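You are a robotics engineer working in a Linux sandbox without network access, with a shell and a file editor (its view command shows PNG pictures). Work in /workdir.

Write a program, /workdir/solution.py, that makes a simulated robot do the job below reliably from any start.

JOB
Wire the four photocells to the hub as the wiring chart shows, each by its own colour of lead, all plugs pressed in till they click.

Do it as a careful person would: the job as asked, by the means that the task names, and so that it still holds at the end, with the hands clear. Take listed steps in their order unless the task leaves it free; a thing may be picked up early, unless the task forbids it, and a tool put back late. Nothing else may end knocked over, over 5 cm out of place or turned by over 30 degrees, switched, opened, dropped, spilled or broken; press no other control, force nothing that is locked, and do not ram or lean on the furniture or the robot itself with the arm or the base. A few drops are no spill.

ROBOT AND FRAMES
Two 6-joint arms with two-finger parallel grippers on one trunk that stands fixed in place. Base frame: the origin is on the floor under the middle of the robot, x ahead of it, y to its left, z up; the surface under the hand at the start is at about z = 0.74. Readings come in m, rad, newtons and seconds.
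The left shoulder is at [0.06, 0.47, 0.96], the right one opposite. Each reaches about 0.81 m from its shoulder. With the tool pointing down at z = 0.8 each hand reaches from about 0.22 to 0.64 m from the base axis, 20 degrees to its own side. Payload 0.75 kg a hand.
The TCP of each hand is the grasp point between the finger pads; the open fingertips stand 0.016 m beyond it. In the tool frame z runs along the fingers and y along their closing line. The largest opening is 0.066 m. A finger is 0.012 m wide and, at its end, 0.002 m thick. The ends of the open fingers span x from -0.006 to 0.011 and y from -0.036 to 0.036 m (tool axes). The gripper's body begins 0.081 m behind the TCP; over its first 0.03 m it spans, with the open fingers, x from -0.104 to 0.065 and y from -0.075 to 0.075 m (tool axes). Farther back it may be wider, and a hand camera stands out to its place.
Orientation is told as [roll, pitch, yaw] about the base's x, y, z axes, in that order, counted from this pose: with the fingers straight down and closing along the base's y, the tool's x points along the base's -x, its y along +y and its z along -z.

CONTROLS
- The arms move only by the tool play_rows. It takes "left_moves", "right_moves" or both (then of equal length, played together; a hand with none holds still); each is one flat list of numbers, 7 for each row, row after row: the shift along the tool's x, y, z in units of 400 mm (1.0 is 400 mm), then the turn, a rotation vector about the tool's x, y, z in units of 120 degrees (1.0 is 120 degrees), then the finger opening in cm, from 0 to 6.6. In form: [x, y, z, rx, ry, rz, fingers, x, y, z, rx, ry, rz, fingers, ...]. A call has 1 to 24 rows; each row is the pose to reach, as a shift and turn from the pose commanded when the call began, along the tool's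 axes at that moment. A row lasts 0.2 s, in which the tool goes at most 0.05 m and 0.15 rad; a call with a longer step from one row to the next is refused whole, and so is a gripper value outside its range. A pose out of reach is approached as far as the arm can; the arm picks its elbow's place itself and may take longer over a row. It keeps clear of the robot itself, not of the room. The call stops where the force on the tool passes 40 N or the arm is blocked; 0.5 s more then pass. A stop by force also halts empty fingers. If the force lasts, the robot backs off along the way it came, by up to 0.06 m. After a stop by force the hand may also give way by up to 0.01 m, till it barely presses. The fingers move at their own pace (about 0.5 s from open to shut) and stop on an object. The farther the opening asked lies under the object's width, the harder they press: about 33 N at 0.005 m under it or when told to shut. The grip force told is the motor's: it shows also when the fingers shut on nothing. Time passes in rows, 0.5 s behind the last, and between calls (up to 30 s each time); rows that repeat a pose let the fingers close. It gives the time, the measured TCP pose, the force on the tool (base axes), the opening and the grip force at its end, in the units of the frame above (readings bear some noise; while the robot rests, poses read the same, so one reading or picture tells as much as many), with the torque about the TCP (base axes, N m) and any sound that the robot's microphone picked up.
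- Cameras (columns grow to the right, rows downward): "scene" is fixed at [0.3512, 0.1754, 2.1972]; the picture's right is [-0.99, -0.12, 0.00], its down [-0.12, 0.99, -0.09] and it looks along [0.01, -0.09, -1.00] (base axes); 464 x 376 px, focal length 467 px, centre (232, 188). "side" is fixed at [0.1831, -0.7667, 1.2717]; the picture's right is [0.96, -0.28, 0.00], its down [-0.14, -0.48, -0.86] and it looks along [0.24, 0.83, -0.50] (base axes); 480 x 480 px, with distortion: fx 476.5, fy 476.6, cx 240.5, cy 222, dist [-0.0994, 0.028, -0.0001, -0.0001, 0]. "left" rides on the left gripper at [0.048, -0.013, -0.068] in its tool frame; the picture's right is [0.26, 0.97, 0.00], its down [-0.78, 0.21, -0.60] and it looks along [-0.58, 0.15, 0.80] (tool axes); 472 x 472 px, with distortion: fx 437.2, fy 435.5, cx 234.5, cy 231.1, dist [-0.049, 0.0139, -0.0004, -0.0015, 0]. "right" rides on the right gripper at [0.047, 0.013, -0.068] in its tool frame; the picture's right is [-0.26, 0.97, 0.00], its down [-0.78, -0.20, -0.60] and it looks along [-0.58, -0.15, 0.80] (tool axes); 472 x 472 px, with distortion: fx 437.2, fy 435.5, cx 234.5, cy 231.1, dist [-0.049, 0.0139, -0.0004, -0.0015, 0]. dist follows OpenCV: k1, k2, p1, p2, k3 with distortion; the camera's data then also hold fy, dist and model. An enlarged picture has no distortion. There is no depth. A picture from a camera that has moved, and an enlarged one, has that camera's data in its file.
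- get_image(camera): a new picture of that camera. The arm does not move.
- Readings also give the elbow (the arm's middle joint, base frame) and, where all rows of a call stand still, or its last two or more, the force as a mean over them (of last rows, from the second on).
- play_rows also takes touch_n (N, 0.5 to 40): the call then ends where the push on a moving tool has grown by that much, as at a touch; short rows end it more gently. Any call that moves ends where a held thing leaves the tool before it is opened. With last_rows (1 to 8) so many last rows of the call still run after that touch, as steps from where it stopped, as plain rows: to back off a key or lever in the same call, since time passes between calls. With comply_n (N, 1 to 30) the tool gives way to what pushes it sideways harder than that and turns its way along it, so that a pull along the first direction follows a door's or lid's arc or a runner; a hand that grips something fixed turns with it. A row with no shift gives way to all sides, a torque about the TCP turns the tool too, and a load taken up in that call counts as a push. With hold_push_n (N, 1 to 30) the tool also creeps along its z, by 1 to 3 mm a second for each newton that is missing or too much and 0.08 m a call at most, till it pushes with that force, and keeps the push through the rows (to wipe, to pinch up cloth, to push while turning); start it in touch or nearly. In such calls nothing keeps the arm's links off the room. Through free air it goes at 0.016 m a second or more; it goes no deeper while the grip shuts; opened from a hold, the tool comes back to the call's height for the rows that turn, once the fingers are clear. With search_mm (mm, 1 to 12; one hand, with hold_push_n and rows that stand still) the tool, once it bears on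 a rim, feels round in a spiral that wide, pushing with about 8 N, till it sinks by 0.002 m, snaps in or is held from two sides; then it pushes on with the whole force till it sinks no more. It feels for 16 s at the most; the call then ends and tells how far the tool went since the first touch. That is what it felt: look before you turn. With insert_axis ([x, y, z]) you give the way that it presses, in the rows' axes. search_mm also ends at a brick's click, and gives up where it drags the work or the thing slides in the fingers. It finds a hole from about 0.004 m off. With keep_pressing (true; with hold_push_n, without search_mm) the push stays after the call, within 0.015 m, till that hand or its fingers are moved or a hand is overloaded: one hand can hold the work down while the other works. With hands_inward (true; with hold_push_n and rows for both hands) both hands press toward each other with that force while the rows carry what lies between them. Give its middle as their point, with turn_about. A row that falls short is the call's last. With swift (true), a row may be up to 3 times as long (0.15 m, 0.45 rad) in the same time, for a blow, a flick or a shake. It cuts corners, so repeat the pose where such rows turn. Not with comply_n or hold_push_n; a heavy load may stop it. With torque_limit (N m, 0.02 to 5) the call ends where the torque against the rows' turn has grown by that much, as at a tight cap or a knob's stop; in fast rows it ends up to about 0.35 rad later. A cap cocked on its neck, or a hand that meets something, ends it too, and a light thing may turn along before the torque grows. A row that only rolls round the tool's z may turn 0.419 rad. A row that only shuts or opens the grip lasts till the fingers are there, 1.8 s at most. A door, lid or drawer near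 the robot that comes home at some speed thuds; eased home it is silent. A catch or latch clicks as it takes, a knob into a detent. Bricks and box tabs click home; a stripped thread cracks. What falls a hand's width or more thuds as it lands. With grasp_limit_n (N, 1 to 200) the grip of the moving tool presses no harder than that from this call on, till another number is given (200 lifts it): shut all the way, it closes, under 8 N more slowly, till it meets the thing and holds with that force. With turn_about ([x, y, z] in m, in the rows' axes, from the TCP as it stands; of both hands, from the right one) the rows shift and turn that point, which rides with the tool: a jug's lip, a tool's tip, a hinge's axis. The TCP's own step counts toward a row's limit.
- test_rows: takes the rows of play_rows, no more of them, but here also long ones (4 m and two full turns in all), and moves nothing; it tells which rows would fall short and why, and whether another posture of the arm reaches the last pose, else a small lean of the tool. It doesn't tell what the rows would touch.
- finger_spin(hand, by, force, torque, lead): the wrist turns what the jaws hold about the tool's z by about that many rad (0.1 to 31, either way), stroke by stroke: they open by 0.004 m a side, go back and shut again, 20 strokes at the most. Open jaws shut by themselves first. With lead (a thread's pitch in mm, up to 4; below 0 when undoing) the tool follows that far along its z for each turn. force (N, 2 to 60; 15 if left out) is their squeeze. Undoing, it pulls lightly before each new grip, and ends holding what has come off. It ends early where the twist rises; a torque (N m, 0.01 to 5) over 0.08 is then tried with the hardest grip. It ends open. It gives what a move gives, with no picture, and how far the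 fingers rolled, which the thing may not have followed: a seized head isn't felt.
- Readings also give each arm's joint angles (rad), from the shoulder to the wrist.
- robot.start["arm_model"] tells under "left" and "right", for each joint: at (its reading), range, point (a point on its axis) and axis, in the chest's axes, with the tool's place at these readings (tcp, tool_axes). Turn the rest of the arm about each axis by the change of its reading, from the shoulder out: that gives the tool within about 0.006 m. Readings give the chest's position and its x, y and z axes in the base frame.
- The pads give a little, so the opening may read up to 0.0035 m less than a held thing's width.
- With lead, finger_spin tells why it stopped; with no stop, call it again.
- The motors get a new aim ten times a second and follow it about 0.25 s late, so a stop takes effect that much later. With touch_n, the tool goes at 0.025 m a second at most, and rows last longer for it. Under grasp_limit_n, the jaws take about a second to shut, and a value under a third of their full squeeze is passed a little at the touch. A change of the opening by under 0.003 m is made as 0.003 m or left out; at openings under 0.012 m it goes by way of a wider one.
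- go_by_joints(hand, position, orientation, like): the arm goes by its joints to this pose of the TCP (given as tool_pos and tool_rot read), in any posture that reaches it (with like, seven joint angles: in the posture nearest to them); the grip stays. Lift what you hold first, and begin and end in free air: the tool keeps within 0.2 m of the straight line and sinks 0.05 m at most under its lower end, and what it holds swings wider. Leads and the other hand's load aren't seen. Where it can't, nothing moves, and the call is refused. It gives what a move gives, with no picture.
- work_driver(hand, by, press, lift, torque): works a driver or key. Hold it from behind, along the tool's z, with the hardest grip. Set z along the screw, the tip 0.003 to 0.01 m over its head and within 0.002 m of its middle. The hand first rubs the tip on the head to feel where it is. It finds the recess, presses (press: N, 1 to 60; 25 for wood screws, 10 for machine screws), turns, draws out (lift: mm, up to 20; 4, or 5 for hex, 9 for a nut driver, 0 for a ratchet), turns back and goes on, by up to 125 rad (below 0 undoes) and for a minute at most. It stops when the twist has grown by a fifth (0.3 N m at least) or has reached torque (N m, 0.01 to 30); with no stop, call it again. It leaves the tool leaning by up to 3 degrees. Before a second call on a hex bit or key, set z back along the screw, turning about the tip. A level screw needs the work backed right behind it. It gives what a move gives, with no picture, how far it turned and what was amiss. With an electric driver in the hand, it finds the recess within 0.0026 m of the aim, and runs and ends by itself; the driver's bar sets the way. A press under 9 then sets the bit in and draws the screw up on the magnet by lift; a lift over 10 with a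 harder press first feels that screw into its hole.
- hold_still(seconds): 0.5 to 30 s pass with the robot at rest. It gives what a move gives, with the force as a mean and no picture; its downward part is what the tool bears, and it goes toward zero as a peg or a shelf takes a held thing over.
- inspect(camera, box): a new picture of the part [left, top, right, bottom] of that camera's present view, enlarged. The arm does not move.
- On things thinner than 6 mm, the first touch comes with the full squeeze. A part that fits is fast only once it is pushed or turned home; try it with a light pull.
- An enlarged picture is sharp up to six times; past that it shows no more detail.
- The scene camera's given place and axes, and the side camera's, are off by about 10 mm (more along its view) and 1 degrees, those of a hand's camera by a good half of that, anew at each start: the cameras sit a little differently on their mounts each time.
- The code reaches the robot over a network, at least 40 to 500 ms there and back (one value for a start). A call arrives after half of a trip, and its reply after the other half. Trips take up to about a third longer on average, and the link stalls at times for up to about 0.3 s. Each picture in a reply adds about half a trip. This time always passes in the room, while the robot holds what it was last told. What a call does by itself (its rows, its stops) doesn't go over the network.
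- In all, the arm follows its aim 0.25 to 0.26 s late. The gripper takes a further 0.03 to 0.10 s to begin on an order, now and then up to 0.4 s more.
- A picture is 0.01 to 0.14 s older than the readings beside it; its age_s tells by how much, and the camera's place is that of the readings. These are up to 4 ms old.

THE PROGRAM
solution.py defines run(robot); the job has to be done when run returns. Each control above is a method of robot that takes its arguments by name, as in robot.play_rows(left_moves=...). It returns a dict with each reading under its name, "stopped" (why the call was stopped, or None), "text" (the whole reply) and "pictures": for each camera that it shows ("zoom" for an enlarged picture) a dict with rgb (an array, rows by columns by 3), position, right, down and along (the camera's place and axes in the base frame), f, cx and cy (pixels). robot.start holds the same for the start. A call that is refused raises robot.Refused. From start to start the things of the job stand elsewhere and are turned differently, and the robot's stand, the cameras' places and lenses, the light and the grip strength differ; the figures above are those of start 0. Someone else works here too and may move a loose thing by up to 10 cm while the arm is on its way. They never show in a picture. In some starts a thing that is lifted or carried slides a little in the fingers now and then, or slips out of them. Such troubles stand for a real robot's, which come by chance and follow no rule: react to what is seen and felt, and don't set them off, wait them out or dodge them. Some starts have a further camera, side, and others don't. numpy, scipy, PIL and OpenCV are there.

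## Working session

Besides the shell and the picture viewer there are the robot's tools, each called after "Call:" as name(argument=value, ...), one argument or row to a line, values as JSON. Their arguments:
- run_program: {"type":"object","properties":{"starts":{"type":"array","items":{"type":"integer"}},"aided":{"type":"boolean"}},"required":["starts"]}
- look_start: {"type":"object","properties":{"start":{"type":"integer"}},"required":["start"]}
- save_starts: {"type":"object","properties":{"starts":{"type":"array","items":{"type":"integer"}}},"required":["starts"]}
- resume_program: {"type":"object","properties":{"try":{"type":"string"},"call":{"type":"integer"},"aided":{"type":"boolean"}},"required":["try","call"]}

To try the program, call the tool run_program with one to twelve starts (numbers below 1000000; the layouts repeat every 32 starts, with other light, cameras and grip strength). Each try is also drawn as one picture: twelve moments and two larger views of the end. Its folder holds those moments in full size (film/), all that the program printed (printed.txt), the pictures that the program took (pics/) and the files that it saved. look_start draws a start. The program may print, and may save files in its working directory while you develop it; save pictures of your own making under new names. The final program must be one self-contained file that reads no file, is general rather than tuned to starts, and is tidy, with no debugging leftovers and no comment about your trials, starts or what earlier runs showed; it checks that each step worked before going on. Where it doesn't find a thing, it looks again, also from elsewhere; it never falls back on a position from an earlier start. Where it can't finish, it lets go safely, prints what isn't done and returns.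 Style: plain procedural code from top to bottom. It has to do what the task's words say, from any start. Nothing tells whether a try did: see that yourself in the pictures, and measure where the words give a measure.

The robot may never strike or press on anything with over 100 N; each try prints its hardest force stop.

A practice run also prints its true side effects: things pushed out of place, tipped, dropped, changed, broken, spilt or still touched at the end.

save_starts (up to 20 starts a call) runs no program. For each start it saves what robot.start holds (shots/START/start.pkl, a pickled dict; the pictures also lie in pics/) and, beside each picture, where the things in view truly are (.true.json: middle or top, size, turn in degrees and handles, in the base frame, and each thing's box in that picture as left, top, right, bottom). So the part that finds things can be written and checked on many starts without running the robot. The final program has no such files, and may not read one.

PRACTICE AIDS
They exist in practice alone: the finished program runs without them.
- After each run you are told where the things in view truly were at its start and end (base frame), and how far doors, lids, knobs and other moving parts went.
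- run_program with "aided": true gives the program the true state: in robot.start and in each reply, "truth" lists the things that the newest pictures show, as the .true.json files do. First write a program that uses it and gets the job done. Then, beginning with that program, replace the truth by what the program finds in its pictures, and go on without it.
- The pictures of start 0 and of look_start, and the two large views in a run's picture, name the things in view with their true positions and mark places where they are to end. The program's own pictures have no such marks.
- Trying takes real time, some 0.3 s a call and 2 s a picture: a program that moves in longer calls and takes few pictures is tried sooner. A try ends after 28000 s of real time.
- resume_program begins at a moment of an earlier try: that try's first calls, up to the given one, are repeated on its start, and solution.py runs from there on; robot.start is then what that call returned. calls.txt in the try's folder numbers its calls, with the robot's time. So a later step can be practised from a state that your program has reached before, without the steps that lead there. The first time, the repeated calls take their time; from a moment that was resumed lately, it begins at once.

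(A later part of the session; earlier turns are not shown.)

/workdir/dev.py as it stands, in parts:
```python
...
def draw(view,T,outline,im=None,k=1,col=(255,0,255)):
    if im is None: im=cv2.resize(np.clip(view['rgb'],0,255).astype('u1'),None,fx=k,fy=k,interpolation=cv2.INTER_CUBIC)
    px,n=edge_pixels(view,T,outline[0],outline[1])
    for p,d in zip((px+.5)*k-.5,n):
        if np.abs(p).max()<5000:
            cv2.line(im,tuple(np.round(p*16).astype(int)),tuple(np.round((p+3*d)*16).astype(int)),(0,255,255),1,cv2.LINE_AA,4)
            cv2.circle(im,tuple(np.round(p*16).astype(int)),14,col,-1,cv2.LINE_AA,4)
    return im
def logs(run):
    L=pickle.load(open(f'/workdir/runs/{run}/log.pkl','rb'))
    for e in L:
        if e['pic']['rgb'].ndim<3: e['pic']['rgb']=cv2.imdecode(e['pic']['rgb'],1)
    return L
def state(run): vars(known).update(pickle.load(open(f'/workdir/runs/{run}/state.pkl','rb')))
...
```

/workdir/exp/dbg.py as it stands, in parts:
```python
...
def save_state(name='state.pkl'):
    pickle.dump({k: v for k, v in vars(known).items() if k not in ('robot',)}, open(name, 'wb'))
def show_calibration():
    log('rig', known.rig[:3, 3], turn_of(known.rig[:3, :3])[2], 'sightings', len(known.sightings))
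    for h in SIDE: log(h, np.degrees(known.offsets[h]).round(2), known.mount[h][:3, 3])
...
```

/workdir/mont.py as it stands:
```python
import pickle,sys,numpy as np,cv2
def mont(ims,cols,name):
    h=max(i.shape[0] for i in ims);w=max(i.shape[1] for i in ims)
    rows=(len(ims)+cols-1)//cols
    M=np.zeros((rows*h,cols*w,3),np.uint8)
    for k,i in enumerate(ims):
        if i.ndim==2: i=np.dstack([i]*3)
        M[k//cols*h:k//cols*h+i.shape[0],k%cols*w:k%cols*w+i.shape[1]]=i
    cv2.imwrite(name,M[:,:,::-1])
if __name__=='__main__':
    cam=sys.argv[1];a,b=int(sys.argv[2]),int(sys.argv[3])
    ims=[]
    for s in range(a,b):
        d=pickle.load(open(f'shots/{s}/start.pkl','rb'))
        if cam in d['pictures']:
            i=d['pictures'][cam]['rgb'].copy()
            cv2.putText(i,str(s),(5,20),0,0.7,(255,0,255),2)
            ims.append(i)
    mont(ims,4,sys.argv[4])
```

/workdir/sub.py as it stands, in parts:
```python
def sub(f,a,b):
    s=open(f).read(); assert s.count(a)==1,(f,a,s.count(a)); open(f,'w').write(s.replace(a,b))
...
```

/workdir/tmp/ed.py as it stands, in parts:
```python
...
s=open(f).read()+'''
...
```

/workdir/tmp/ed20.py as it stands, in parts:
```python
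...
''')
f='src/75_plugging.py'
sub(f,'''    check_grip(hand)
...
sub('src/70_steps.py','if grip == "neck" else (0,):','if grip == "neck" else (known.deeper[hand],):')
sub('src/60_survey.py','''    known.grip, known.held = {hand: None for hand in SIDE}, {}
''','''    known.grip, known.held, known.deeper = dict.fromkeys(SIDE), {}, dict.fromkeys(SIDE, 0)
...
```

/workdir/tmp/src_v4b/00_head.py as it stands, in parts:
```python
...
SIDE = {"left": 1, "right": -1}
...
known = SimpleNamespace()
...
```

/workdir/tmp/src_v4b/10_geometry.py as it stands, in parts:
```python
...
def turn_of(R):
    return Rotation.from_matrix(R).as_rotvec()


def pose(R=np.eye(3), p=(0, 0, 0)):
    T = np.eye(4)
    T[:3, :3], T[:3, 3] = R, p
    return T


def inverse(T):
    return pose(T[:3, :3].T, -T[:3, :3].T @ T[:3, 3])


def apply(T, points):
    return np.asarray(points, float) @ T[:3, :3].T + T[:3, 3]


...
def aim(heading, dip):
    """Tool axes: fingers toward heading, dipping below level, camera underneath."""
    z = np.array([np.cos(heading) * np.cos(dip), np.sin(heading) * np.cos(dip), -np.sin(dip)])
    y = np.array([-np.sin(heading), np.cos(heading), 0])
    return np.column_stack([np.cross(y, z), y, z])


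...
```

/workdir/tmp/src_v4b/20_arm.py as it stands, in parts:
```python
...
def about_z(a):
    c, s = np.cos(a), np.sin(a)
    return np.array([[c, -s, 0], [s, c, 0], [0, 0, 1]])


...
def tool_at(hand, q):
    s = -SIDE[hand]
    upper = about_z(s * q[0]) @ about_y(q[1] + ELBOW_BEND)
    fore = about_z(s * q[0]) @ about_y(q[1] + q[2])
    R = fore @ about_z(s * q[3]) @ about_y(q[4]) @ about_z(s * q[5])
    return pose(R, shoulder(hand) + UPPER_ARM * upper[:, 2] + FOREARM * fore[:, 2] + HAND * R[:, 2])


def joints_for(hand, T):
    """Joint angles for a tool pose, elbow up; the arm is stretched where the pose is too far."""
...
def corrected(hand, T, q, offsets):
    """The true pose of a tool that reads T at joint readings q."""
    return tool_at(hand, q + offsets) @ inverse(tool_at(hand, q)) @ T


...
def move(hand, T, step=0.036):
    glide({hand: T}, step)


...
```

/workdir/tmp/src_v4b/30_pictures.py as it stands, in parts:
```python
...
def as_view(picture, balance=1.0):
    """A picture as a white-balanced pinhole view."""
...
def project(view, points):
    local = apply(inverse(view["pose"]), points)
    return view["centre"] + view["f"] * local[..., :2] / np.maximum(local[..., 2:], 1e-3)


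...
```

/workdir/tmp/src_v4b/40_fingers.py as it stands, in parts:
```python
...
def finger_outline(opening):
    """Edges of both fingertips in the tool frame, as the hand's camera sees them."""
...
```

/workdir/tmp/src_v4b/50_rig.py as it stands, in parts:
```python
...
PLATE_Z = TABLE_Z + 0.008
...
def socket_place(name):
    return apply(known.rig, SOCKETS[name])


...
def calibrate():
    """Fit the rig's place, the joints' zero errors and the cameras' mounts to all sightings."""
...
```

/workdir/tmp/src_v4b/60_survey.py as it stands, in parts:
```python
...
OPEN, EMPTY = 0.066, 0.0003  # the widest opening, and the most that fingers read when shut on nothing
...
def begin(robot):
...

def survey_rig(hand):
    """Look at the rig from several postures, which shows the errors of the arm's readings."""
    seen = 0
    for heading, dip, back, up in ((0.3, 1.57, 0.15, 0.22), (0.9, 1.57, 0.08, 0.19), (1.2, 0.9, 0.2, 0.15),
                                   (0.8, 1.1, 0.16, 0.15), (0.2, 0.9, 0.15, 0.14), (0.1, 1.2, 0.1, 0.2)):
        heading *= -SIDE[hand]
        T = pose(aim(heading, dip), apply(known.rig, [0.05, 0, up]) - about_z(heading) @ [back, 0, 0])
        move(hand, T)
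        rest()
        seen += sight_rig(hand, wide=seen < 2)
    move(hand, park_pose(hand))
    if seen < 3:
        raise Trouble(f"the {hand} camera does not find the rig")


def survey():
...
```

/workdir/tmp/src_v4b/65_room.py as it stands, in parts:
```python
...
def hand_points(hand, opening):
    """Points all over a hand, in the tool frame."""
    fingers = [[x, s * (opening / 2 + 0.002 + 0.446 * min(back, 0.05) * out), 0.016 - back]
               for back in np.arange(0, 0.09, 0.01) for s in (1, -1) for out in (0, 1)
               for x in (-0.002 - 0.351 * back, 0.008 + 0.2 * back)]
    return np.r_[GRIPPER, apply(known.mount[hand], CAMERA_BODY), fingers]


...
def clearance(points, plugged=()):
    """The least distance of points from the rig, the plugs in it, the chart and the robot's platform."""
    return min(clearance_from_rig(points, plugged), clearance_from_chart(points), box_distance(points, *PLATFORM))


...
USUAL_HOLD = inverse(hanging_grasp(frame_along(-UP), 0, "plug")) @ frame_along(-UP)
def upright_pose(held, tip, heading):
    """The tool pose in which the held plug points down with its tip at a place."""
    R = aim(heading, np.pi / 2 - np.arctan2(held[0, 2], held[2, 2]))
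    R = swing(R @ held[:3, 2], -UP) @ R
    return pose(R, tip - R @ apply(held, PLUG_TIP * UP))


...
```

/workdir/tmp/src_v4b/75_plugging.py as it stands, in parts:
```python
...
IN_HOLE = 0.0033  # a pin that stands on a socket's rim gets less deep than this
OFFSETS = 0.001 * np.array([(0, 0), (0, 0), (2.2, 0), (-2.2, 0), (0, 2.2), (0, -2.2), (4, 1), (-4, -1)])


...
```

```bash
cd /workdir && export PYTHONPATH=$PYTHONPATH:.; ls runs/059_start186/pics | head -12; cat > tmp/mf.py <<'E'
import sys
exec(open('dev.py').read())
ims=[]
for run,h in [a.split(':') for a in sys.argv[1:]]:
    vars(known).update(pickle.load(open(f'runs/{run}/state0.pkl','rb')))
    L=[e for e in logs(run)[:6] if e['cam']==h]
    vs=[known.lens[h]]+[as_view(e['pic']) for e in L]
    print(run,h,known.finger_mount[h][:3,3],known.mount[h][:3,3],np.degrees(turn_of(known.finger_mount[h][:3,:3].T@known.mount[h][:3,:3])), known.calibration.round(1))
    v=dict(f=vs[0]['f'],centre=vs[0]['centre'],pose=known.finger_mount[h],rgb=np.mean([x['rgb'] for x in vs],0))
    ims.append(draw(dict(v,rgb=255*(v['rgb']/255)**.6),pose(),finger_outline(0.0659),k=1.5))
    ims.append(cv2.resize(np.vstack([np.hstack([x['rgb'] for x in vs[i:i+2]]) for i in (0,2)]).clip(0,255).astype('u1'),(708,708)))
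mont(ims,2,'tmp/a.png')
E
python tmp/mf.py 059_start186:right 057_start190:right
```

```text
000_left.json
000_left.png
000_right.json
000_right.png
000_scene.json
000_scene.png
000_side.json
000_side.png
002_left.json
002_left.png
003_right.json
003_right.png
059_start186 right [ 0.0544  0.0159 -0.0723] [ 0.0559  0.0171 -0.0725] [0.4686 0.6111 0.3158] [-0.   0.2 -0.3 -0.  -0.3  0.2 -0.1 -0.4 -0.7  1.  -0.2 -0.4  0.4  0.5 -0.2 -0.2 -1.   0.9 -2.   0.9 -0.9  0.5  1.1 -1.7 -1.7  1.6  2.1  1.1]
057_start190 right [ 0.045   0.0111 -0.0616] [ 0.0453  0.0119 -0.061 ] [0.3515 0.2224 0.0153] [-0.3  0.1 -0.2  0.2  0.5  0.6 -0.3 -1.3  0.5  0.2  0.2 -0.6  0.2  0.3  0.3  0.1  0.6 -0.1 -0.1  0.1 -0.7 -0.8  1.  -1.1  0.3  1.2  0.8  0.1]
```

View /workdir/tmp/a.png

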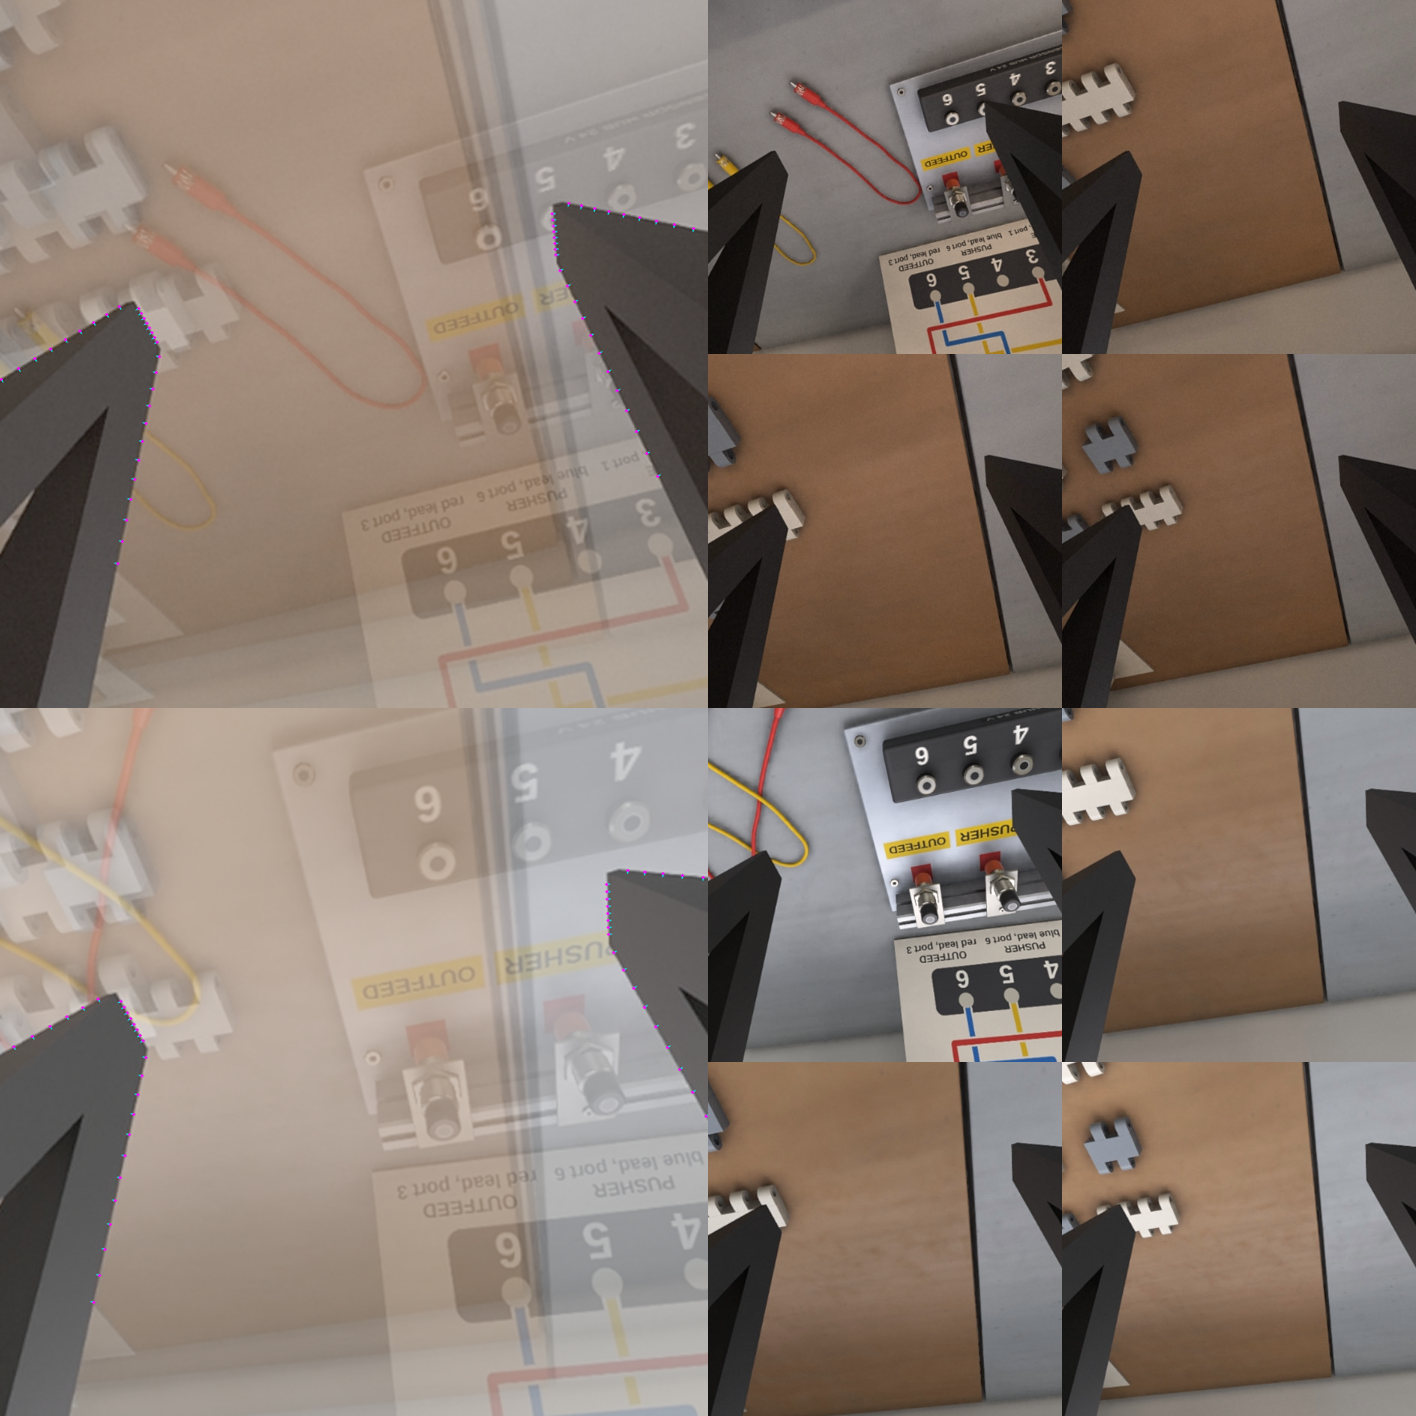

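```bash
cd /workdir && export PYTHONPATH=$PYTHONPATH:. && cat > tmp/res.py <<'E'
import sys
exec(open('dev.py').read())
def resid(seen):
    hand=seen['hand']; camera=corrected(hand,seen['tool'],seen['joints'],known.offsets[hand])@known.mount[hand]
    px=project(dict(seen,pose=camera),apply(known.rig,seen['points']))
    return ((px-seen['pixels'])*seen['normals']).sum(1)
for d in sorted(glob.glob('runs/05[789]_start*')):
    vars(known).update(pickle.load(open(f'{d}/state0.pkl','rb')))
    out=[]
    for h in SIDE:
        D=known.mount[h]@inverse(known.finger_mount[h])
        out.append(h[0]+' '+' '.join(f"{np.sqrt(np.mean(resid(s)**2)):.1f}" for s in known.sightings if s['hand']==h).ljust(24)+f" dy{1e3*(apply(D,[0.02,0,0.03])[1]):5.1f}")
    print(d[14:],' | '.join(out), [len(s['points']) for s in known.sightings][6:])
E
python tmp/res.py
```

```text
164 l 0.7 0.7 0.7 0.7 0.7 0.7  dy  0.5 | r 0.8 0.8 0.7 0.6 0.7 1.0  dy -0.1 [191, 171, 200, 169, 177, 160]
166 l 0.7 0.7 0.6 0.6 0.6 0.6  dy  0.1 | r 0.7 0.8 0.7 0.6 0.6 0.7  dy  0.0 [206, 193, 185, 176, 163, 152]
170 l 0.9 0.7 0.6 0.7 0.7 0.9  dy -0.5 | r 0.7 0.6 0.8 0.6 0.7 1.0  dy  0.3 [216, 172, 205, 176, 166, 160]
171 l 0.5 0.7 0.6 0.5 0.5 0.6  dy -0.1 | r 0.6 0.8 0.7 0.6 0.5 0.4  dy  0.3 [193, 175, 192, 173, 172, 142]
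176 l 0.6 0.7 0.5 0.5 0.5 0.5  dy -0.2 | r 0.7 0.6 0.6 0.6 0.5 0.7  dy -0.1 [207, 200, 189, 189, 170, 150]
179 l 0.7 0.8 0.5 0.4 0.4 0.6  dy -0.2 | r 0.7 0.7 0.6 0.6 0.5 0.7  dy  0.1 [182, 190, 201, 176, 173, 177]
184 l 0.8 0.6 0.4 0.6 0.6 0.7  dy -0.3 | r 0.8 0.7 0.6 0.5 0.5 0.6  dy  0.4 [162, 179, 175, 160, 185, 175]
187 l 0.6 0.6 0.6 0.5 0.5 0.7  dy  0.2 | r 0.8 0.8 0.7 0.6 0.6 0.8  dy -0.2 [182, 186, 201, 171, 177, 165]
190 l 0.5 0.7 0.6 0.5 0.5 0.6  dy  0.2 | r 0.6 1.0 0.7 0.7 0.8 1.7  dy  1.3 [200, 188, 206, 182, 176, 138]
191 l 0.7 0.6 0.5 0.5 0.6 0.7  dy  0.2 | r 0.6 0.7 0.7 0.6 0.6 0.7  dy -0.2 [207, 188, 201, 179, 167, 153]
160 l 0.6 0.7 0.4 0.5 0.6 0.7  dy  0.3 | r 0.7 0.6 0.7 0.6 0.7 0.9  dy -0.1 [200, 184, 193, 173, 170, 160]
161 l 0.6 0.7 0.5 0.5 0.6 0.8  dy  0.3 | r 0.6 0.6 0.6 0.6 0.5 0.6  dy -0.1 [196, 187, 201, 177, 174, 147]
162 l 0.8 0.6 0.6 0.7 0.7 0.8  dy  0.6 | r 0.8 0.6 0.7 0.7 0.7 0.8  dy -0.1 [173, 180, 203, 175, 178, 175]
163 l 0.6 0.6 0.5 0.5 0.4 0.5  dy  0.0 | r 0.6 0.6 0.6 0.5 0.5 0.7  dy  0.0 [197, 187, 206, 175, 180, 168]
165 l 0.6 0.7 0.6 0.6 0.4 0.7  dy -0.0 | r 0.8 0.6 0.8 0.7 0.5 0.6  dy  0.0 [185, 194, 198, 174, 181, 173]
167 l 1.0 1.0 0.6 0.5 0.4 1.0  dy -0.8 | r 0.6 0.6 0.7 0.6 0.5 0.7  dy -0.2 [203, 187, 207, 174, 178, 170]
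168 l 0.6 0.6 0.4 0.7 0.6 0.5  dy -0.1 | r 0.7 0.5 0.6 0.6 0.5 0.6  dy  0.5 [208, 199, 203, 190, 182, 153]
169 l 0.7 0.6 0.5 0.6 0.4 0.6  dy -0.2 | r 0.6 0.5 0.6 0.7 0.4 0.5  dy  0.8 [189, 192, 203, 178, 176, 171]
172 l 0.6 0.6 0.4 0.5 0.5 0.6  dy  0.1 | r 0.7 0.7 0.6 0.6 0.7 0.9  dy -0.1 [209, 190, 196, 176, 174, 162]
173 l 0.7 0.6 0.5 0.6 0.5 0.7  dy  0.2 | r 0.7 0.7 0.7 0.6 0.6 1.0  dy -0.1 [197, 188, 195, 174, 175, 157]
174 l 0.5 0.8 0.5 0.5 0.7 0.5  dy -0.0 | r 0.6 0.8 0.7 0.6 0.5 0.5  dy -0.3 [188, 186, 197, 177, 177, 147]
175 l 0.7 0.8 0.5 0.6 0.7 0.8  dy -0.3 | r 1.0 0.8 0.6 0.5 0.7 0.8  dy -0.5 [152, 196, 199, 180, 170, 173]
177 l 0.6 0.6 0.6 0.6 0.4 0.5  dy -0.2 | r 0.6 0.6 0.7 0.7 0.7 0.7  dy  0.4 [176, 202, 198, 183, 177, 158]
178 l 0.6 0.6 0.5 0.5 0.4 0.5  dy -0.5 | r 0.6 0.6 0.6 0.5 0.5 0.6  dy  0.0 [171, 180, 193, 171, 184, 180]
180 l 0.7 0.6 0.5 0.7 0.4 0.6  dy -0.2 | r 0.7 0.7 0.6 0.7 0.6 0.7  dy  0.3 [208, 188, 195, 180, 172, 148]
181 l 0.6 0.6 0.6 0.6 0.5 0.6  dy -0.2 | r 0.6 0.6 0.7 0.6 0.4 0.6  dy  0.1 [177, 180, 197, 158, 181, 183]
182 l 0.6 0.6 0.5 0.6 0.4 0.6  dy  0.1 | r 0.7 0.6 0.6 0.7 0.5 0.6  dy  0.2 [192, 191, 189, 181, 172, 144]
183 l 0.7 0.8 0.5 0.7 0.3 0.6  dy -0.3 | r 0.8 0.6 0.7 0.6 0.7 0.8  dy  0.7 [202, 186, 202, 178, 171, 154]
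185 l 0.7 0.7 0.5 0.6 0.4 0.6  dy -1.0 | r 0.7 0.7 0.6 0.6 0.5 0.7  dy -0.0 [181, 184, 203, 177, 168, 175]
186 l 0.6 0.7 0.5 0.5 0.6 0.7  dy -0.4 | r 2.1 2.1 0.9 0.8 1.3 1.9  dy  2.6 [197, 186, 198, 169, 178, 173]
188 l 0.7 0.7 0.5 0.4 0.4 0.6  dy -0.3 | r 0.7 0.6 0.7 0.5 0.4 0.6  dy  0.3 [215, 188, 208, 173, 179, 164]
189 l 0.6 0.6 0.5 0.7 0.6 0.7  dy -0.0 | r 0.9 0.9 0.7 0.7 1.1 1.2  dy -0.5 [164, 200, 188, 184, 171, 160]
```

```bash
cd /workdir && export PYTHONPATH=$PYTHONPATH:. && cat > tmp/loo.py <<'E'
import sys
exec(open('tmp/res.py').read().split('for d in')[0])
for run in sys.argv[1:]:
    vars(known).update(pickle.load(open(f'runs/{run}/state0.pkl','rb'))); S=list(known.sightings); h='right'
    q=joints_for(h,upright_pose(USUAL_HOLD,socket_place('PUSHER'),np.radians(25))); T0=tool_at(h,q)
    def where(): return 1e3*apply(inverse(corrected(h,T0,q,known.offsets[h])@known.mount[h]),socket_place('PUSHER'))
    w0=where()
    for k in [None,*range(6,12)]:
        known.sightings=[s for i,s in enumerate(S) if i!=k]; calibrate(); D=known.mount[h]@inverse(known.finger_mount[h])
        print(run,k,' '.join(f"{np.sqrt(np.mean(resid(s)**2)):.1f}" for s in S[6:]),f"dy{1e3*(apply(D,[0.02,0,0.03])[1]):5.1f}",np.degrees(known.offsets[h]).round(1),(where()-w0).round(1))
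    for s in S[6:]: print(np.degrees(s['joints']).round(1))
E
python tmp/loo.py 059_start186 057_start190; sed -n 25,52p runs/059_start186/calls.txt | tr '\n' '|'
```

```text
059_start186 None 2.1 2.1 0.9 0.8 1.3 1.9 dy  2.6 [-1.2  0.5 -1.1  2.7 -2.7  1.5] [-0. -0.  0.]
059_start186 6 3.2 1.6 0.7 0.8 1.3 1.9 dy  2.1 [-1.1  0.4 -1.1  2.7 -2.7  1.6] [-0.6 -0.9 -0.3]
059_start186 7 0.9 8.0 0.7 0.6 0.7 1.2 dy -0.2 [-0.6 -0.2  0.1  2.8 -2.9  2.4] [-6.1  1.1  1.4]
059_start186 8 2.0 1.9 1.6 1.0 1.3 2.1 dy  2.7 [-1.2  0.4 -1.   2.6 -2.8  1.4] [ 0.1 -0.3  0.9]
059_start186 9 2.1 2.1 0.9 1.3 1.1 1.8 dy  2.8 [-1.2  0.4 -1.1  2.8 -2.6  1.6] [ 0.1 -0.1 -0.5]
059_start186 10 2.1 1.8 0.9 0.6 2.8 1.5 dy  3.0 [-1.1  0.6 -1.4  2.5 -2.6  1.6] [-0.9  0.4 -0.4]
059_start186 11 1.9 1.6 1.2 0.7 1.1 4.1 dy  2.2 [-1.2  0.7 -1.3  2.5 -2.8  1. ] [2.  0.1 1.3]
[ 63.4  59.4  13.7  -0.9 110.1  45.3]
[ 54.9  59.4  19.6  -2.4 105.    1.1]
[ 42.2  15.7 109.8  41.6  29.8 -63. ]
[ 60.4  22.8  94.  -13.8  39.8  19.8]
[ 76.1  40.2  70.5 -43.2  60.8  81. ]
[ 67.5  60.6  13.3 -21.   97.6  56.6]
057_start190 None 0.6 1.0 0.7 0.7 0.8 1.7 dy  1.3 [ 0.7 -0.  -0.1  0.2 -2.  -2.2] [-0. -0. -0.]
057_start190 6 1.1 1.1 0.7 0.7 0.9 1.5 dy  1.4 [ 0.6 -0.  -0.1  0.2 -2.  -2.5] [ 0.8 -0.1 -0.2]
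057_start190 7 0.9 3.2 0.7 0.7 0.7 1.0 dy  0.2 [ 0.9 -0.3  0.4  0.2 -2.1 -1.9] [-2.3  0.2  0.2]
057_start190 8 0.6 1.0 1.1 0.8 0.9 1.6 dy  1.3 [ 0.7 -0.1 -0.   0.1 -2.  -2.2] [-0.1  0.1  0.2]
057_start190 9 0.6 1.0 0.8 0.8 0.8 1.6 dy  1.3 [ 0.7 -0.1 -0.1  0.2 -2.  -2.2] [ 0.1 -0.  -0.1]
057_start190 10 0.7 1.0 0.8 0.7 1.6 1.3 dy  1.4 [ 0.7  0.  -0.2  0.1 -2.1 -2.1] [-0.5  0.2 -0.2]
057_start190 11 0.5 0.6 0.7 0.6 0.4 3.5 dy  0.6 [ 0.7  0.1 -0.3  0.1 -2.  -2.6] [0.7 0.  1.2]
[ 64.6  56.2  20.5  -0.8 105.5  46.4]
[ 54.1  58.   21.6  -0.1 103.2   6.2]
[ 42.4  14.  112.1  43.2  26.3 -59. ]
[ 59.6  22.2  95.5 -11.6  38.9  24.8]
[ 75.5  39.9  71.3 -41.6  60.3  86.7]
[ 67.8  61.6  13.5 -21.   97.1  62.2]
25 28.6 s hold_still|26 28.7 s get_image|27 30.2 s play_rows|28 31.3 s hold_still|29 31.4 s get_image|30 35.1 s play_rows|31 40.0 s play_rows|32 41.1 s hold_still|33 41.1 s get_image|34 44.1 s play_rows|35 45.1 s hold_still|36 45.2 s get_image|37 49.0 s play_rows|38 50.1 s hold_still|39 50.1 s get_image|40 52.1 s play_rows|41 53.2 s hold_still|42 53.3 s get_image|43 55.6 s play_rows|44 56.7 s hold_still|45 56.7 s get_image|46 58.5 s play_rows|47 59.5 s hold_still|48 59.6 s get_image|49 65.5 s play_rows|50 66.5 s play_rows|51 66.6 s inspect|52 70.4 s play_rows|
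```

```bash
cd /workdir && export PYTHONPATH=$PYTHONPATH:. && cat > tmp/loo2.py <<'E'
import sys
exec(open('tmp/res.py').read().split('for d in')[0])
def cost(h): return np.sqrt(np.mean(np.concatenate([resid(s) for s in known.sightings if s['hand']==h])**2))
def dy(h): return 1e3*apply(known.mount[h]@inverse(known.finger_mount[h]),[0.02,0,0.03])[1]
rows=[]
for d in sorted(glob.glob('runs/05[789]_start*')+glob.glob('runs/0[34][179]_start*')):
    try: vars(known).update(pickle.load(open(f'{d}/state0.pkl','rb')))
    except Exception: continue
    S=list(known.sightings)
    for h in SIDE:
        known.sightings=S; calibrate(); c0,d0=cost(h),dy(h); res=[]
        if c0<0.74: rows.append((c0,d[5:],h,d0,None)); continue
        t=time.time()
        for k,s in enumerate(S):
            if s['hand']==h:
                known.sightings=S[:k]+S[k+1:]; calibrate(); res.append((round(cost(h),2),k%6,round(dy(h),1)))
        rows.append((c0,d[5:],h,d0,sorted(res)[:2],round(time.time()-t,1)))
rows.sort(key=lambda r:-r[0]); print(len(rows))
for r in rows[:22]: print(f'{r[0]:.2f}',r[1],r[2],f'{r[3]:.1f}',[tuple(map(float,x)) for x in r[4] or []],r[5:])
E
python tmp/loo2.py
```

```text
128
1.68 037_start26 right 0.0 [(0.97, 5.0, -1.1), (1.23, 0.0, 0.9)] (1.5,)
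1.62 059_start186 right 2.6 [(0.86, 1.0, -0.2), (1.35, 0.0, 2.1)] (1.2,)
1.01 037_start30 right -1.3 [(0.73, 1.0, 0.2), (0.74, 0.0, -1.1)] (1.6,)
0.98 039_start39 left -1.4 [(0.58, 1.0, 0.2), (0.8, 0.0, -1.4)] (1.6,)
0.96 057_start190 right 1.3 [(0.58, 5.0, 0.6), (0.78, 1.0, 0.2)] (1.4,)
0.93 059_start189 right -0.5 [(0.69, 1.0, -0.0), (0.82, 5.0, -0.2)] (1.7,)
0.85 037_start29 right 0.0 [(0.68, 5.0, 0.5), (0.77, 4.0, -0.1)] (1.4,)
0.81 041_start74 left -0.1 [(0.69, 5.0, -0.6), (0.71, 0.0, 0.1)] (1.4,)
0.79 031_start12 right -0.2 [(0.69, 5.0, -0.6), (0.71, 0.0, 0.0)] (1.3,)
0.79 058_start167 left -0.8 [(0.69, 0.0, -1.0), (0.69, 1.0, 0.1)] (1.3,)
0.79 041_start68 right -0.2 [(0.7, 5.0, -0.5), (0.77, 0.0, -0.0)] (1.5,)
0.78 041_start94 right 0.8 [(0.67, 0.0, 0.6), (0.71, 5.0, 0.9)] (1.1,)
0.76 059_start175 right -0.5 [(0.61, 1.0, 0.3), (0.71, 0.0, -0.5)] (1.6,)
0.76 039_start62 right 1.0 [(0.56, 5.0, 0.6), (0.71, 4.0, 1.1)] (1.6,)
0.76 057_start164 right -0.1 [(0.7, 5.0, -0.3), (0.71, 0.0, 0.1)] (1.3,)
0.75 057_start170 left -0.5 [(0.64, 5.0, -1.0), (0.69, 0.0, -0.3)] (1.6,)
0.75 057_start170 right 0.3 [(0.66, 5.0, -0.1), (0.71, 4.0, 0.3)] (1.5,)
0.75 041_start44 right -0.5 [(0.7, 5.0, -0.5), (0.71, 4.0, -0.5)] (1.2,)
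0.72 058_start162 left 0.6 [] ()
0.71 058_start173 right -0.1 [] ()
0.71 057_start187 right -0.2 [] ()
0.71 037_start27 right -0.4 [] ()
```

```bash
cd /workdir && export PYTHONPATH=$PYTHONPATH:. && cat > tmp/loo3.py <<'E'
exec(open('tmp/res.py').read().split('for d in')[0])
rows=[]
for d in sorted(glob.glob('runs/05[789]_start*')+glob.glob('runs/0[34][179]_start*')):
    try: vars(known).update(pickle.load(open(f'{d}/state0.pkl','rb')))
    except Exception: continue
    S=list(known.sightings)
    if len(S)!=12: continue
    for k,s in enumerate(S):
        if k%6 in (0,1,5):
            known.sightings=S[:k]+S[k+1:]; calibrate()
            T=tool_at(s['hand'],s['joints'])
            rows.append((k%6,np.degrees(s['joints'][2]),np.sqrt(np.mean(resid(s)**2)),np.degrees(s['joints'][3]),1e3*np.linalg.norm(T[:3,3]-s['tool'][:3,3])))
rows=np.array(rows)
for k in (0,1,5):
    r=rows[rows[:,0]==k]
    for lo,hi in ((0,16),(16,22),(22,30),(30,45),(45,60),(60,120)):
        m=(r[:,1]>=lo)&(r[:,1]<hi)
        if m.any(): print(k,lo,hi,m.sum(),'median',np.median(r[m,2]).round(2),'max',r[m,2].max().round(2),'model-vs-read',r[m,4].max().round(2))
E
python tmp/loo3.py
```

```text
0 0 16 4 median 1.81 max 3.16 model-vs-read 0.9
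0 16 22 10 median 1.19 max 5.15 model-vs-read 1.09
0 22 30 5 median 1.03 max 2.14 model-vs-read 0.85
0 30 45 5 median 0.82 max 2.26 model-vs-read 0.69
0 45 60 16 median 0.8 max 1.23 model-vs-read 0.98
0 60 120 88 median 0.82 max 2.0 model-vs-read 0.95
1 0 16 13 median 1.26 max 3.7 model-vs-read 0.82
1 16 22 8 median 1.51 max 7.98 model-vs-read 1.05
1 22 30 2 median 2.42 max 2.6 model-vs-read 0.79
1 30 45 7 median 0.79 max 1.28 model-vs-read 0.87
1 45 60 19 median 0.84 max 1.44 model-vs-read 0.79
1 60 120 79 median 0.82 max 1.34 model-vs-read 0.99
5 0 16 17 median 1.58 max 5.51 model-vs-read 1.04
5 16 22 2 median 0.7 max 0.75 model-vs-read 0.65
5 30 45 8 median 0.87 max 2.11 model-vs-read 0.68
5 45 60 14 median 0.81 max 1.48 model-vs-read 0.73
5 60 120 87 median 0.76 max 1.61 model-vs-read 1.23
```

```bash
cd /workdir && export PYTHONPATH=$PYTHONPATH:. && cat > tmp/ed21.py <<'E'
from sub import *
f='src/60_survey.py'
sub(f,'''def survey_rig(hand):''','''def sighting_pose(hand, heading, dip, back, up):
    """A pose from which a hand sees the rig; tipped back till the elbow is bent, as a stretched arm reads less true."""
    for tip in np.arange(0, 0.55, 0.05):
        T = pose(aim(heading, dip - tip), apply(known.rig, [0.05, 0, up]) - about_z(heading) @ [back + tip * up, 0, 0])
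        if joints_for(hand, T)[2] > 0.8:
            break
    return T


def survey_rig(hand):''')
sub(f,'''        heading *= -SIDE[hand]
        T = pose(aim(heading, dip), apply(known.rig, [0.05, 0, up]) - about_z(heading) @ [back, 0, 0])
        move(hand, T)
''','''        move(hand, sighting_pose(hand, -heading * SIDE[hand], dip, back, up))
''')
sub('src/75_plugging.py','''(0, 2.2), (0, -2.2), (4, 1), (-4, -1)])''','''(0, 2.2), (0, -2.2),
                            (4, 1), (-4, -1), (1, -4), (-1, 4)])''')
E
python tmp/ed21.py && ./build.sh && python lint.py | grep -v "shadows .* [xyzk]$"; python - <<'E'
exec(open('dev.py').read())
state('059_start186'); known.chart=None
for x,y in ((0.3,0),(0.35,0.13),(0.4,0.08),(0.4,0.13),(0.45,0.08),(0.45,0.15),(0.5,0.15)):
    known.rig=pose(p=[x,y,PLATE_Z]); out=[]
    for heading,dip,back,up in ((0.3, 1.57, 0.15, 0.22), (0.9, 1.57, 0.08, 0.19), (1.2, 0.9, 0.2, 0.15),(0.8, 1.1, 0.16, 0.15), (0.2, 0.9, 0.15, 0.14), (0.1, 1.2, 0.1, 0.2)):
        T=sighting_pose('right',heading,dip,back,up); out.append(f"tip{dip+np.arcsin(T[2,2]):.2f} e{np.degrees(joints_for('right',T)[2]):.0f} c{clearance(apply(T,hand_points('right',OPEN))):.2f}")
    print(x,y,' | '.join(out))
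E
cat > exp/e27.py <<'E'
def run(robot):
    begin(robot); survey(); show_calibration(); save_state('state0.pkl')
E
./build.sh exp/e27.py
```

```text
2057 solution.py
{'rig_guess': 2, 'lens': 2}
0.3 0 tip0.00 e81 c0.12 | tip0.00 e78 c0.12 | tip0.00 e141 c0.08 | tip0.00 e125 c0.05 | tip0.00 e102 c0.04 | tip0.00 e80 c0.11
0.35 0.13 tip0.25 e51 c0.12 | tip0.20 e55 c0.14 | tip0.00 e113 c0.11 | tip0.00 e91 c0.09 | tip0.00 e58 c0.06 | tip0.50 e47 c0.10
0.4 0.08 tip0.10 e49 c0.14 | tip0.15 e54 c0.14 | tip0.00 e113 c0.12 | tip0.00 e97 c0.10 | tip0.00 e74 c0.07 | tip0.15 e48 c0.14
0.4 0.13 tip0.30 e51 c0.13 | tip0.25 e53 c0.14 | tip0.00 e105 c0.12 | tip0.00 e84 c0.10 | tip0.00 e53 c0.07 | tip0.50 e46 c0.11
0.45 0.08 tip0.20 e53 c0.16 | tip0.20 e49 c0.14 | tip0.00 e104 c0.12 | tip0.00 e89 c0.10 | tip0.00 e69 c0.09 | tip0.25 e50 c0.15
0.45 0.15 tip0.40 e47 c0.14 | tip0.35 e51 c0.14 | tip0.00 e92 c0.12 | tip0.00 e70 c0.10 | tip0.15 e48 c0.06 | tip0.50 e23 c0.11
0.5 0.15 tip0.50 e53 c0.16 | tip0.45 e56 c0.14 | tip0.00 e80 c0.12 | tip0.00 e59 c0.10 | tip0.25 e48 c0.08 | tip0.50 e11 c0.12
2191 solution.py
```

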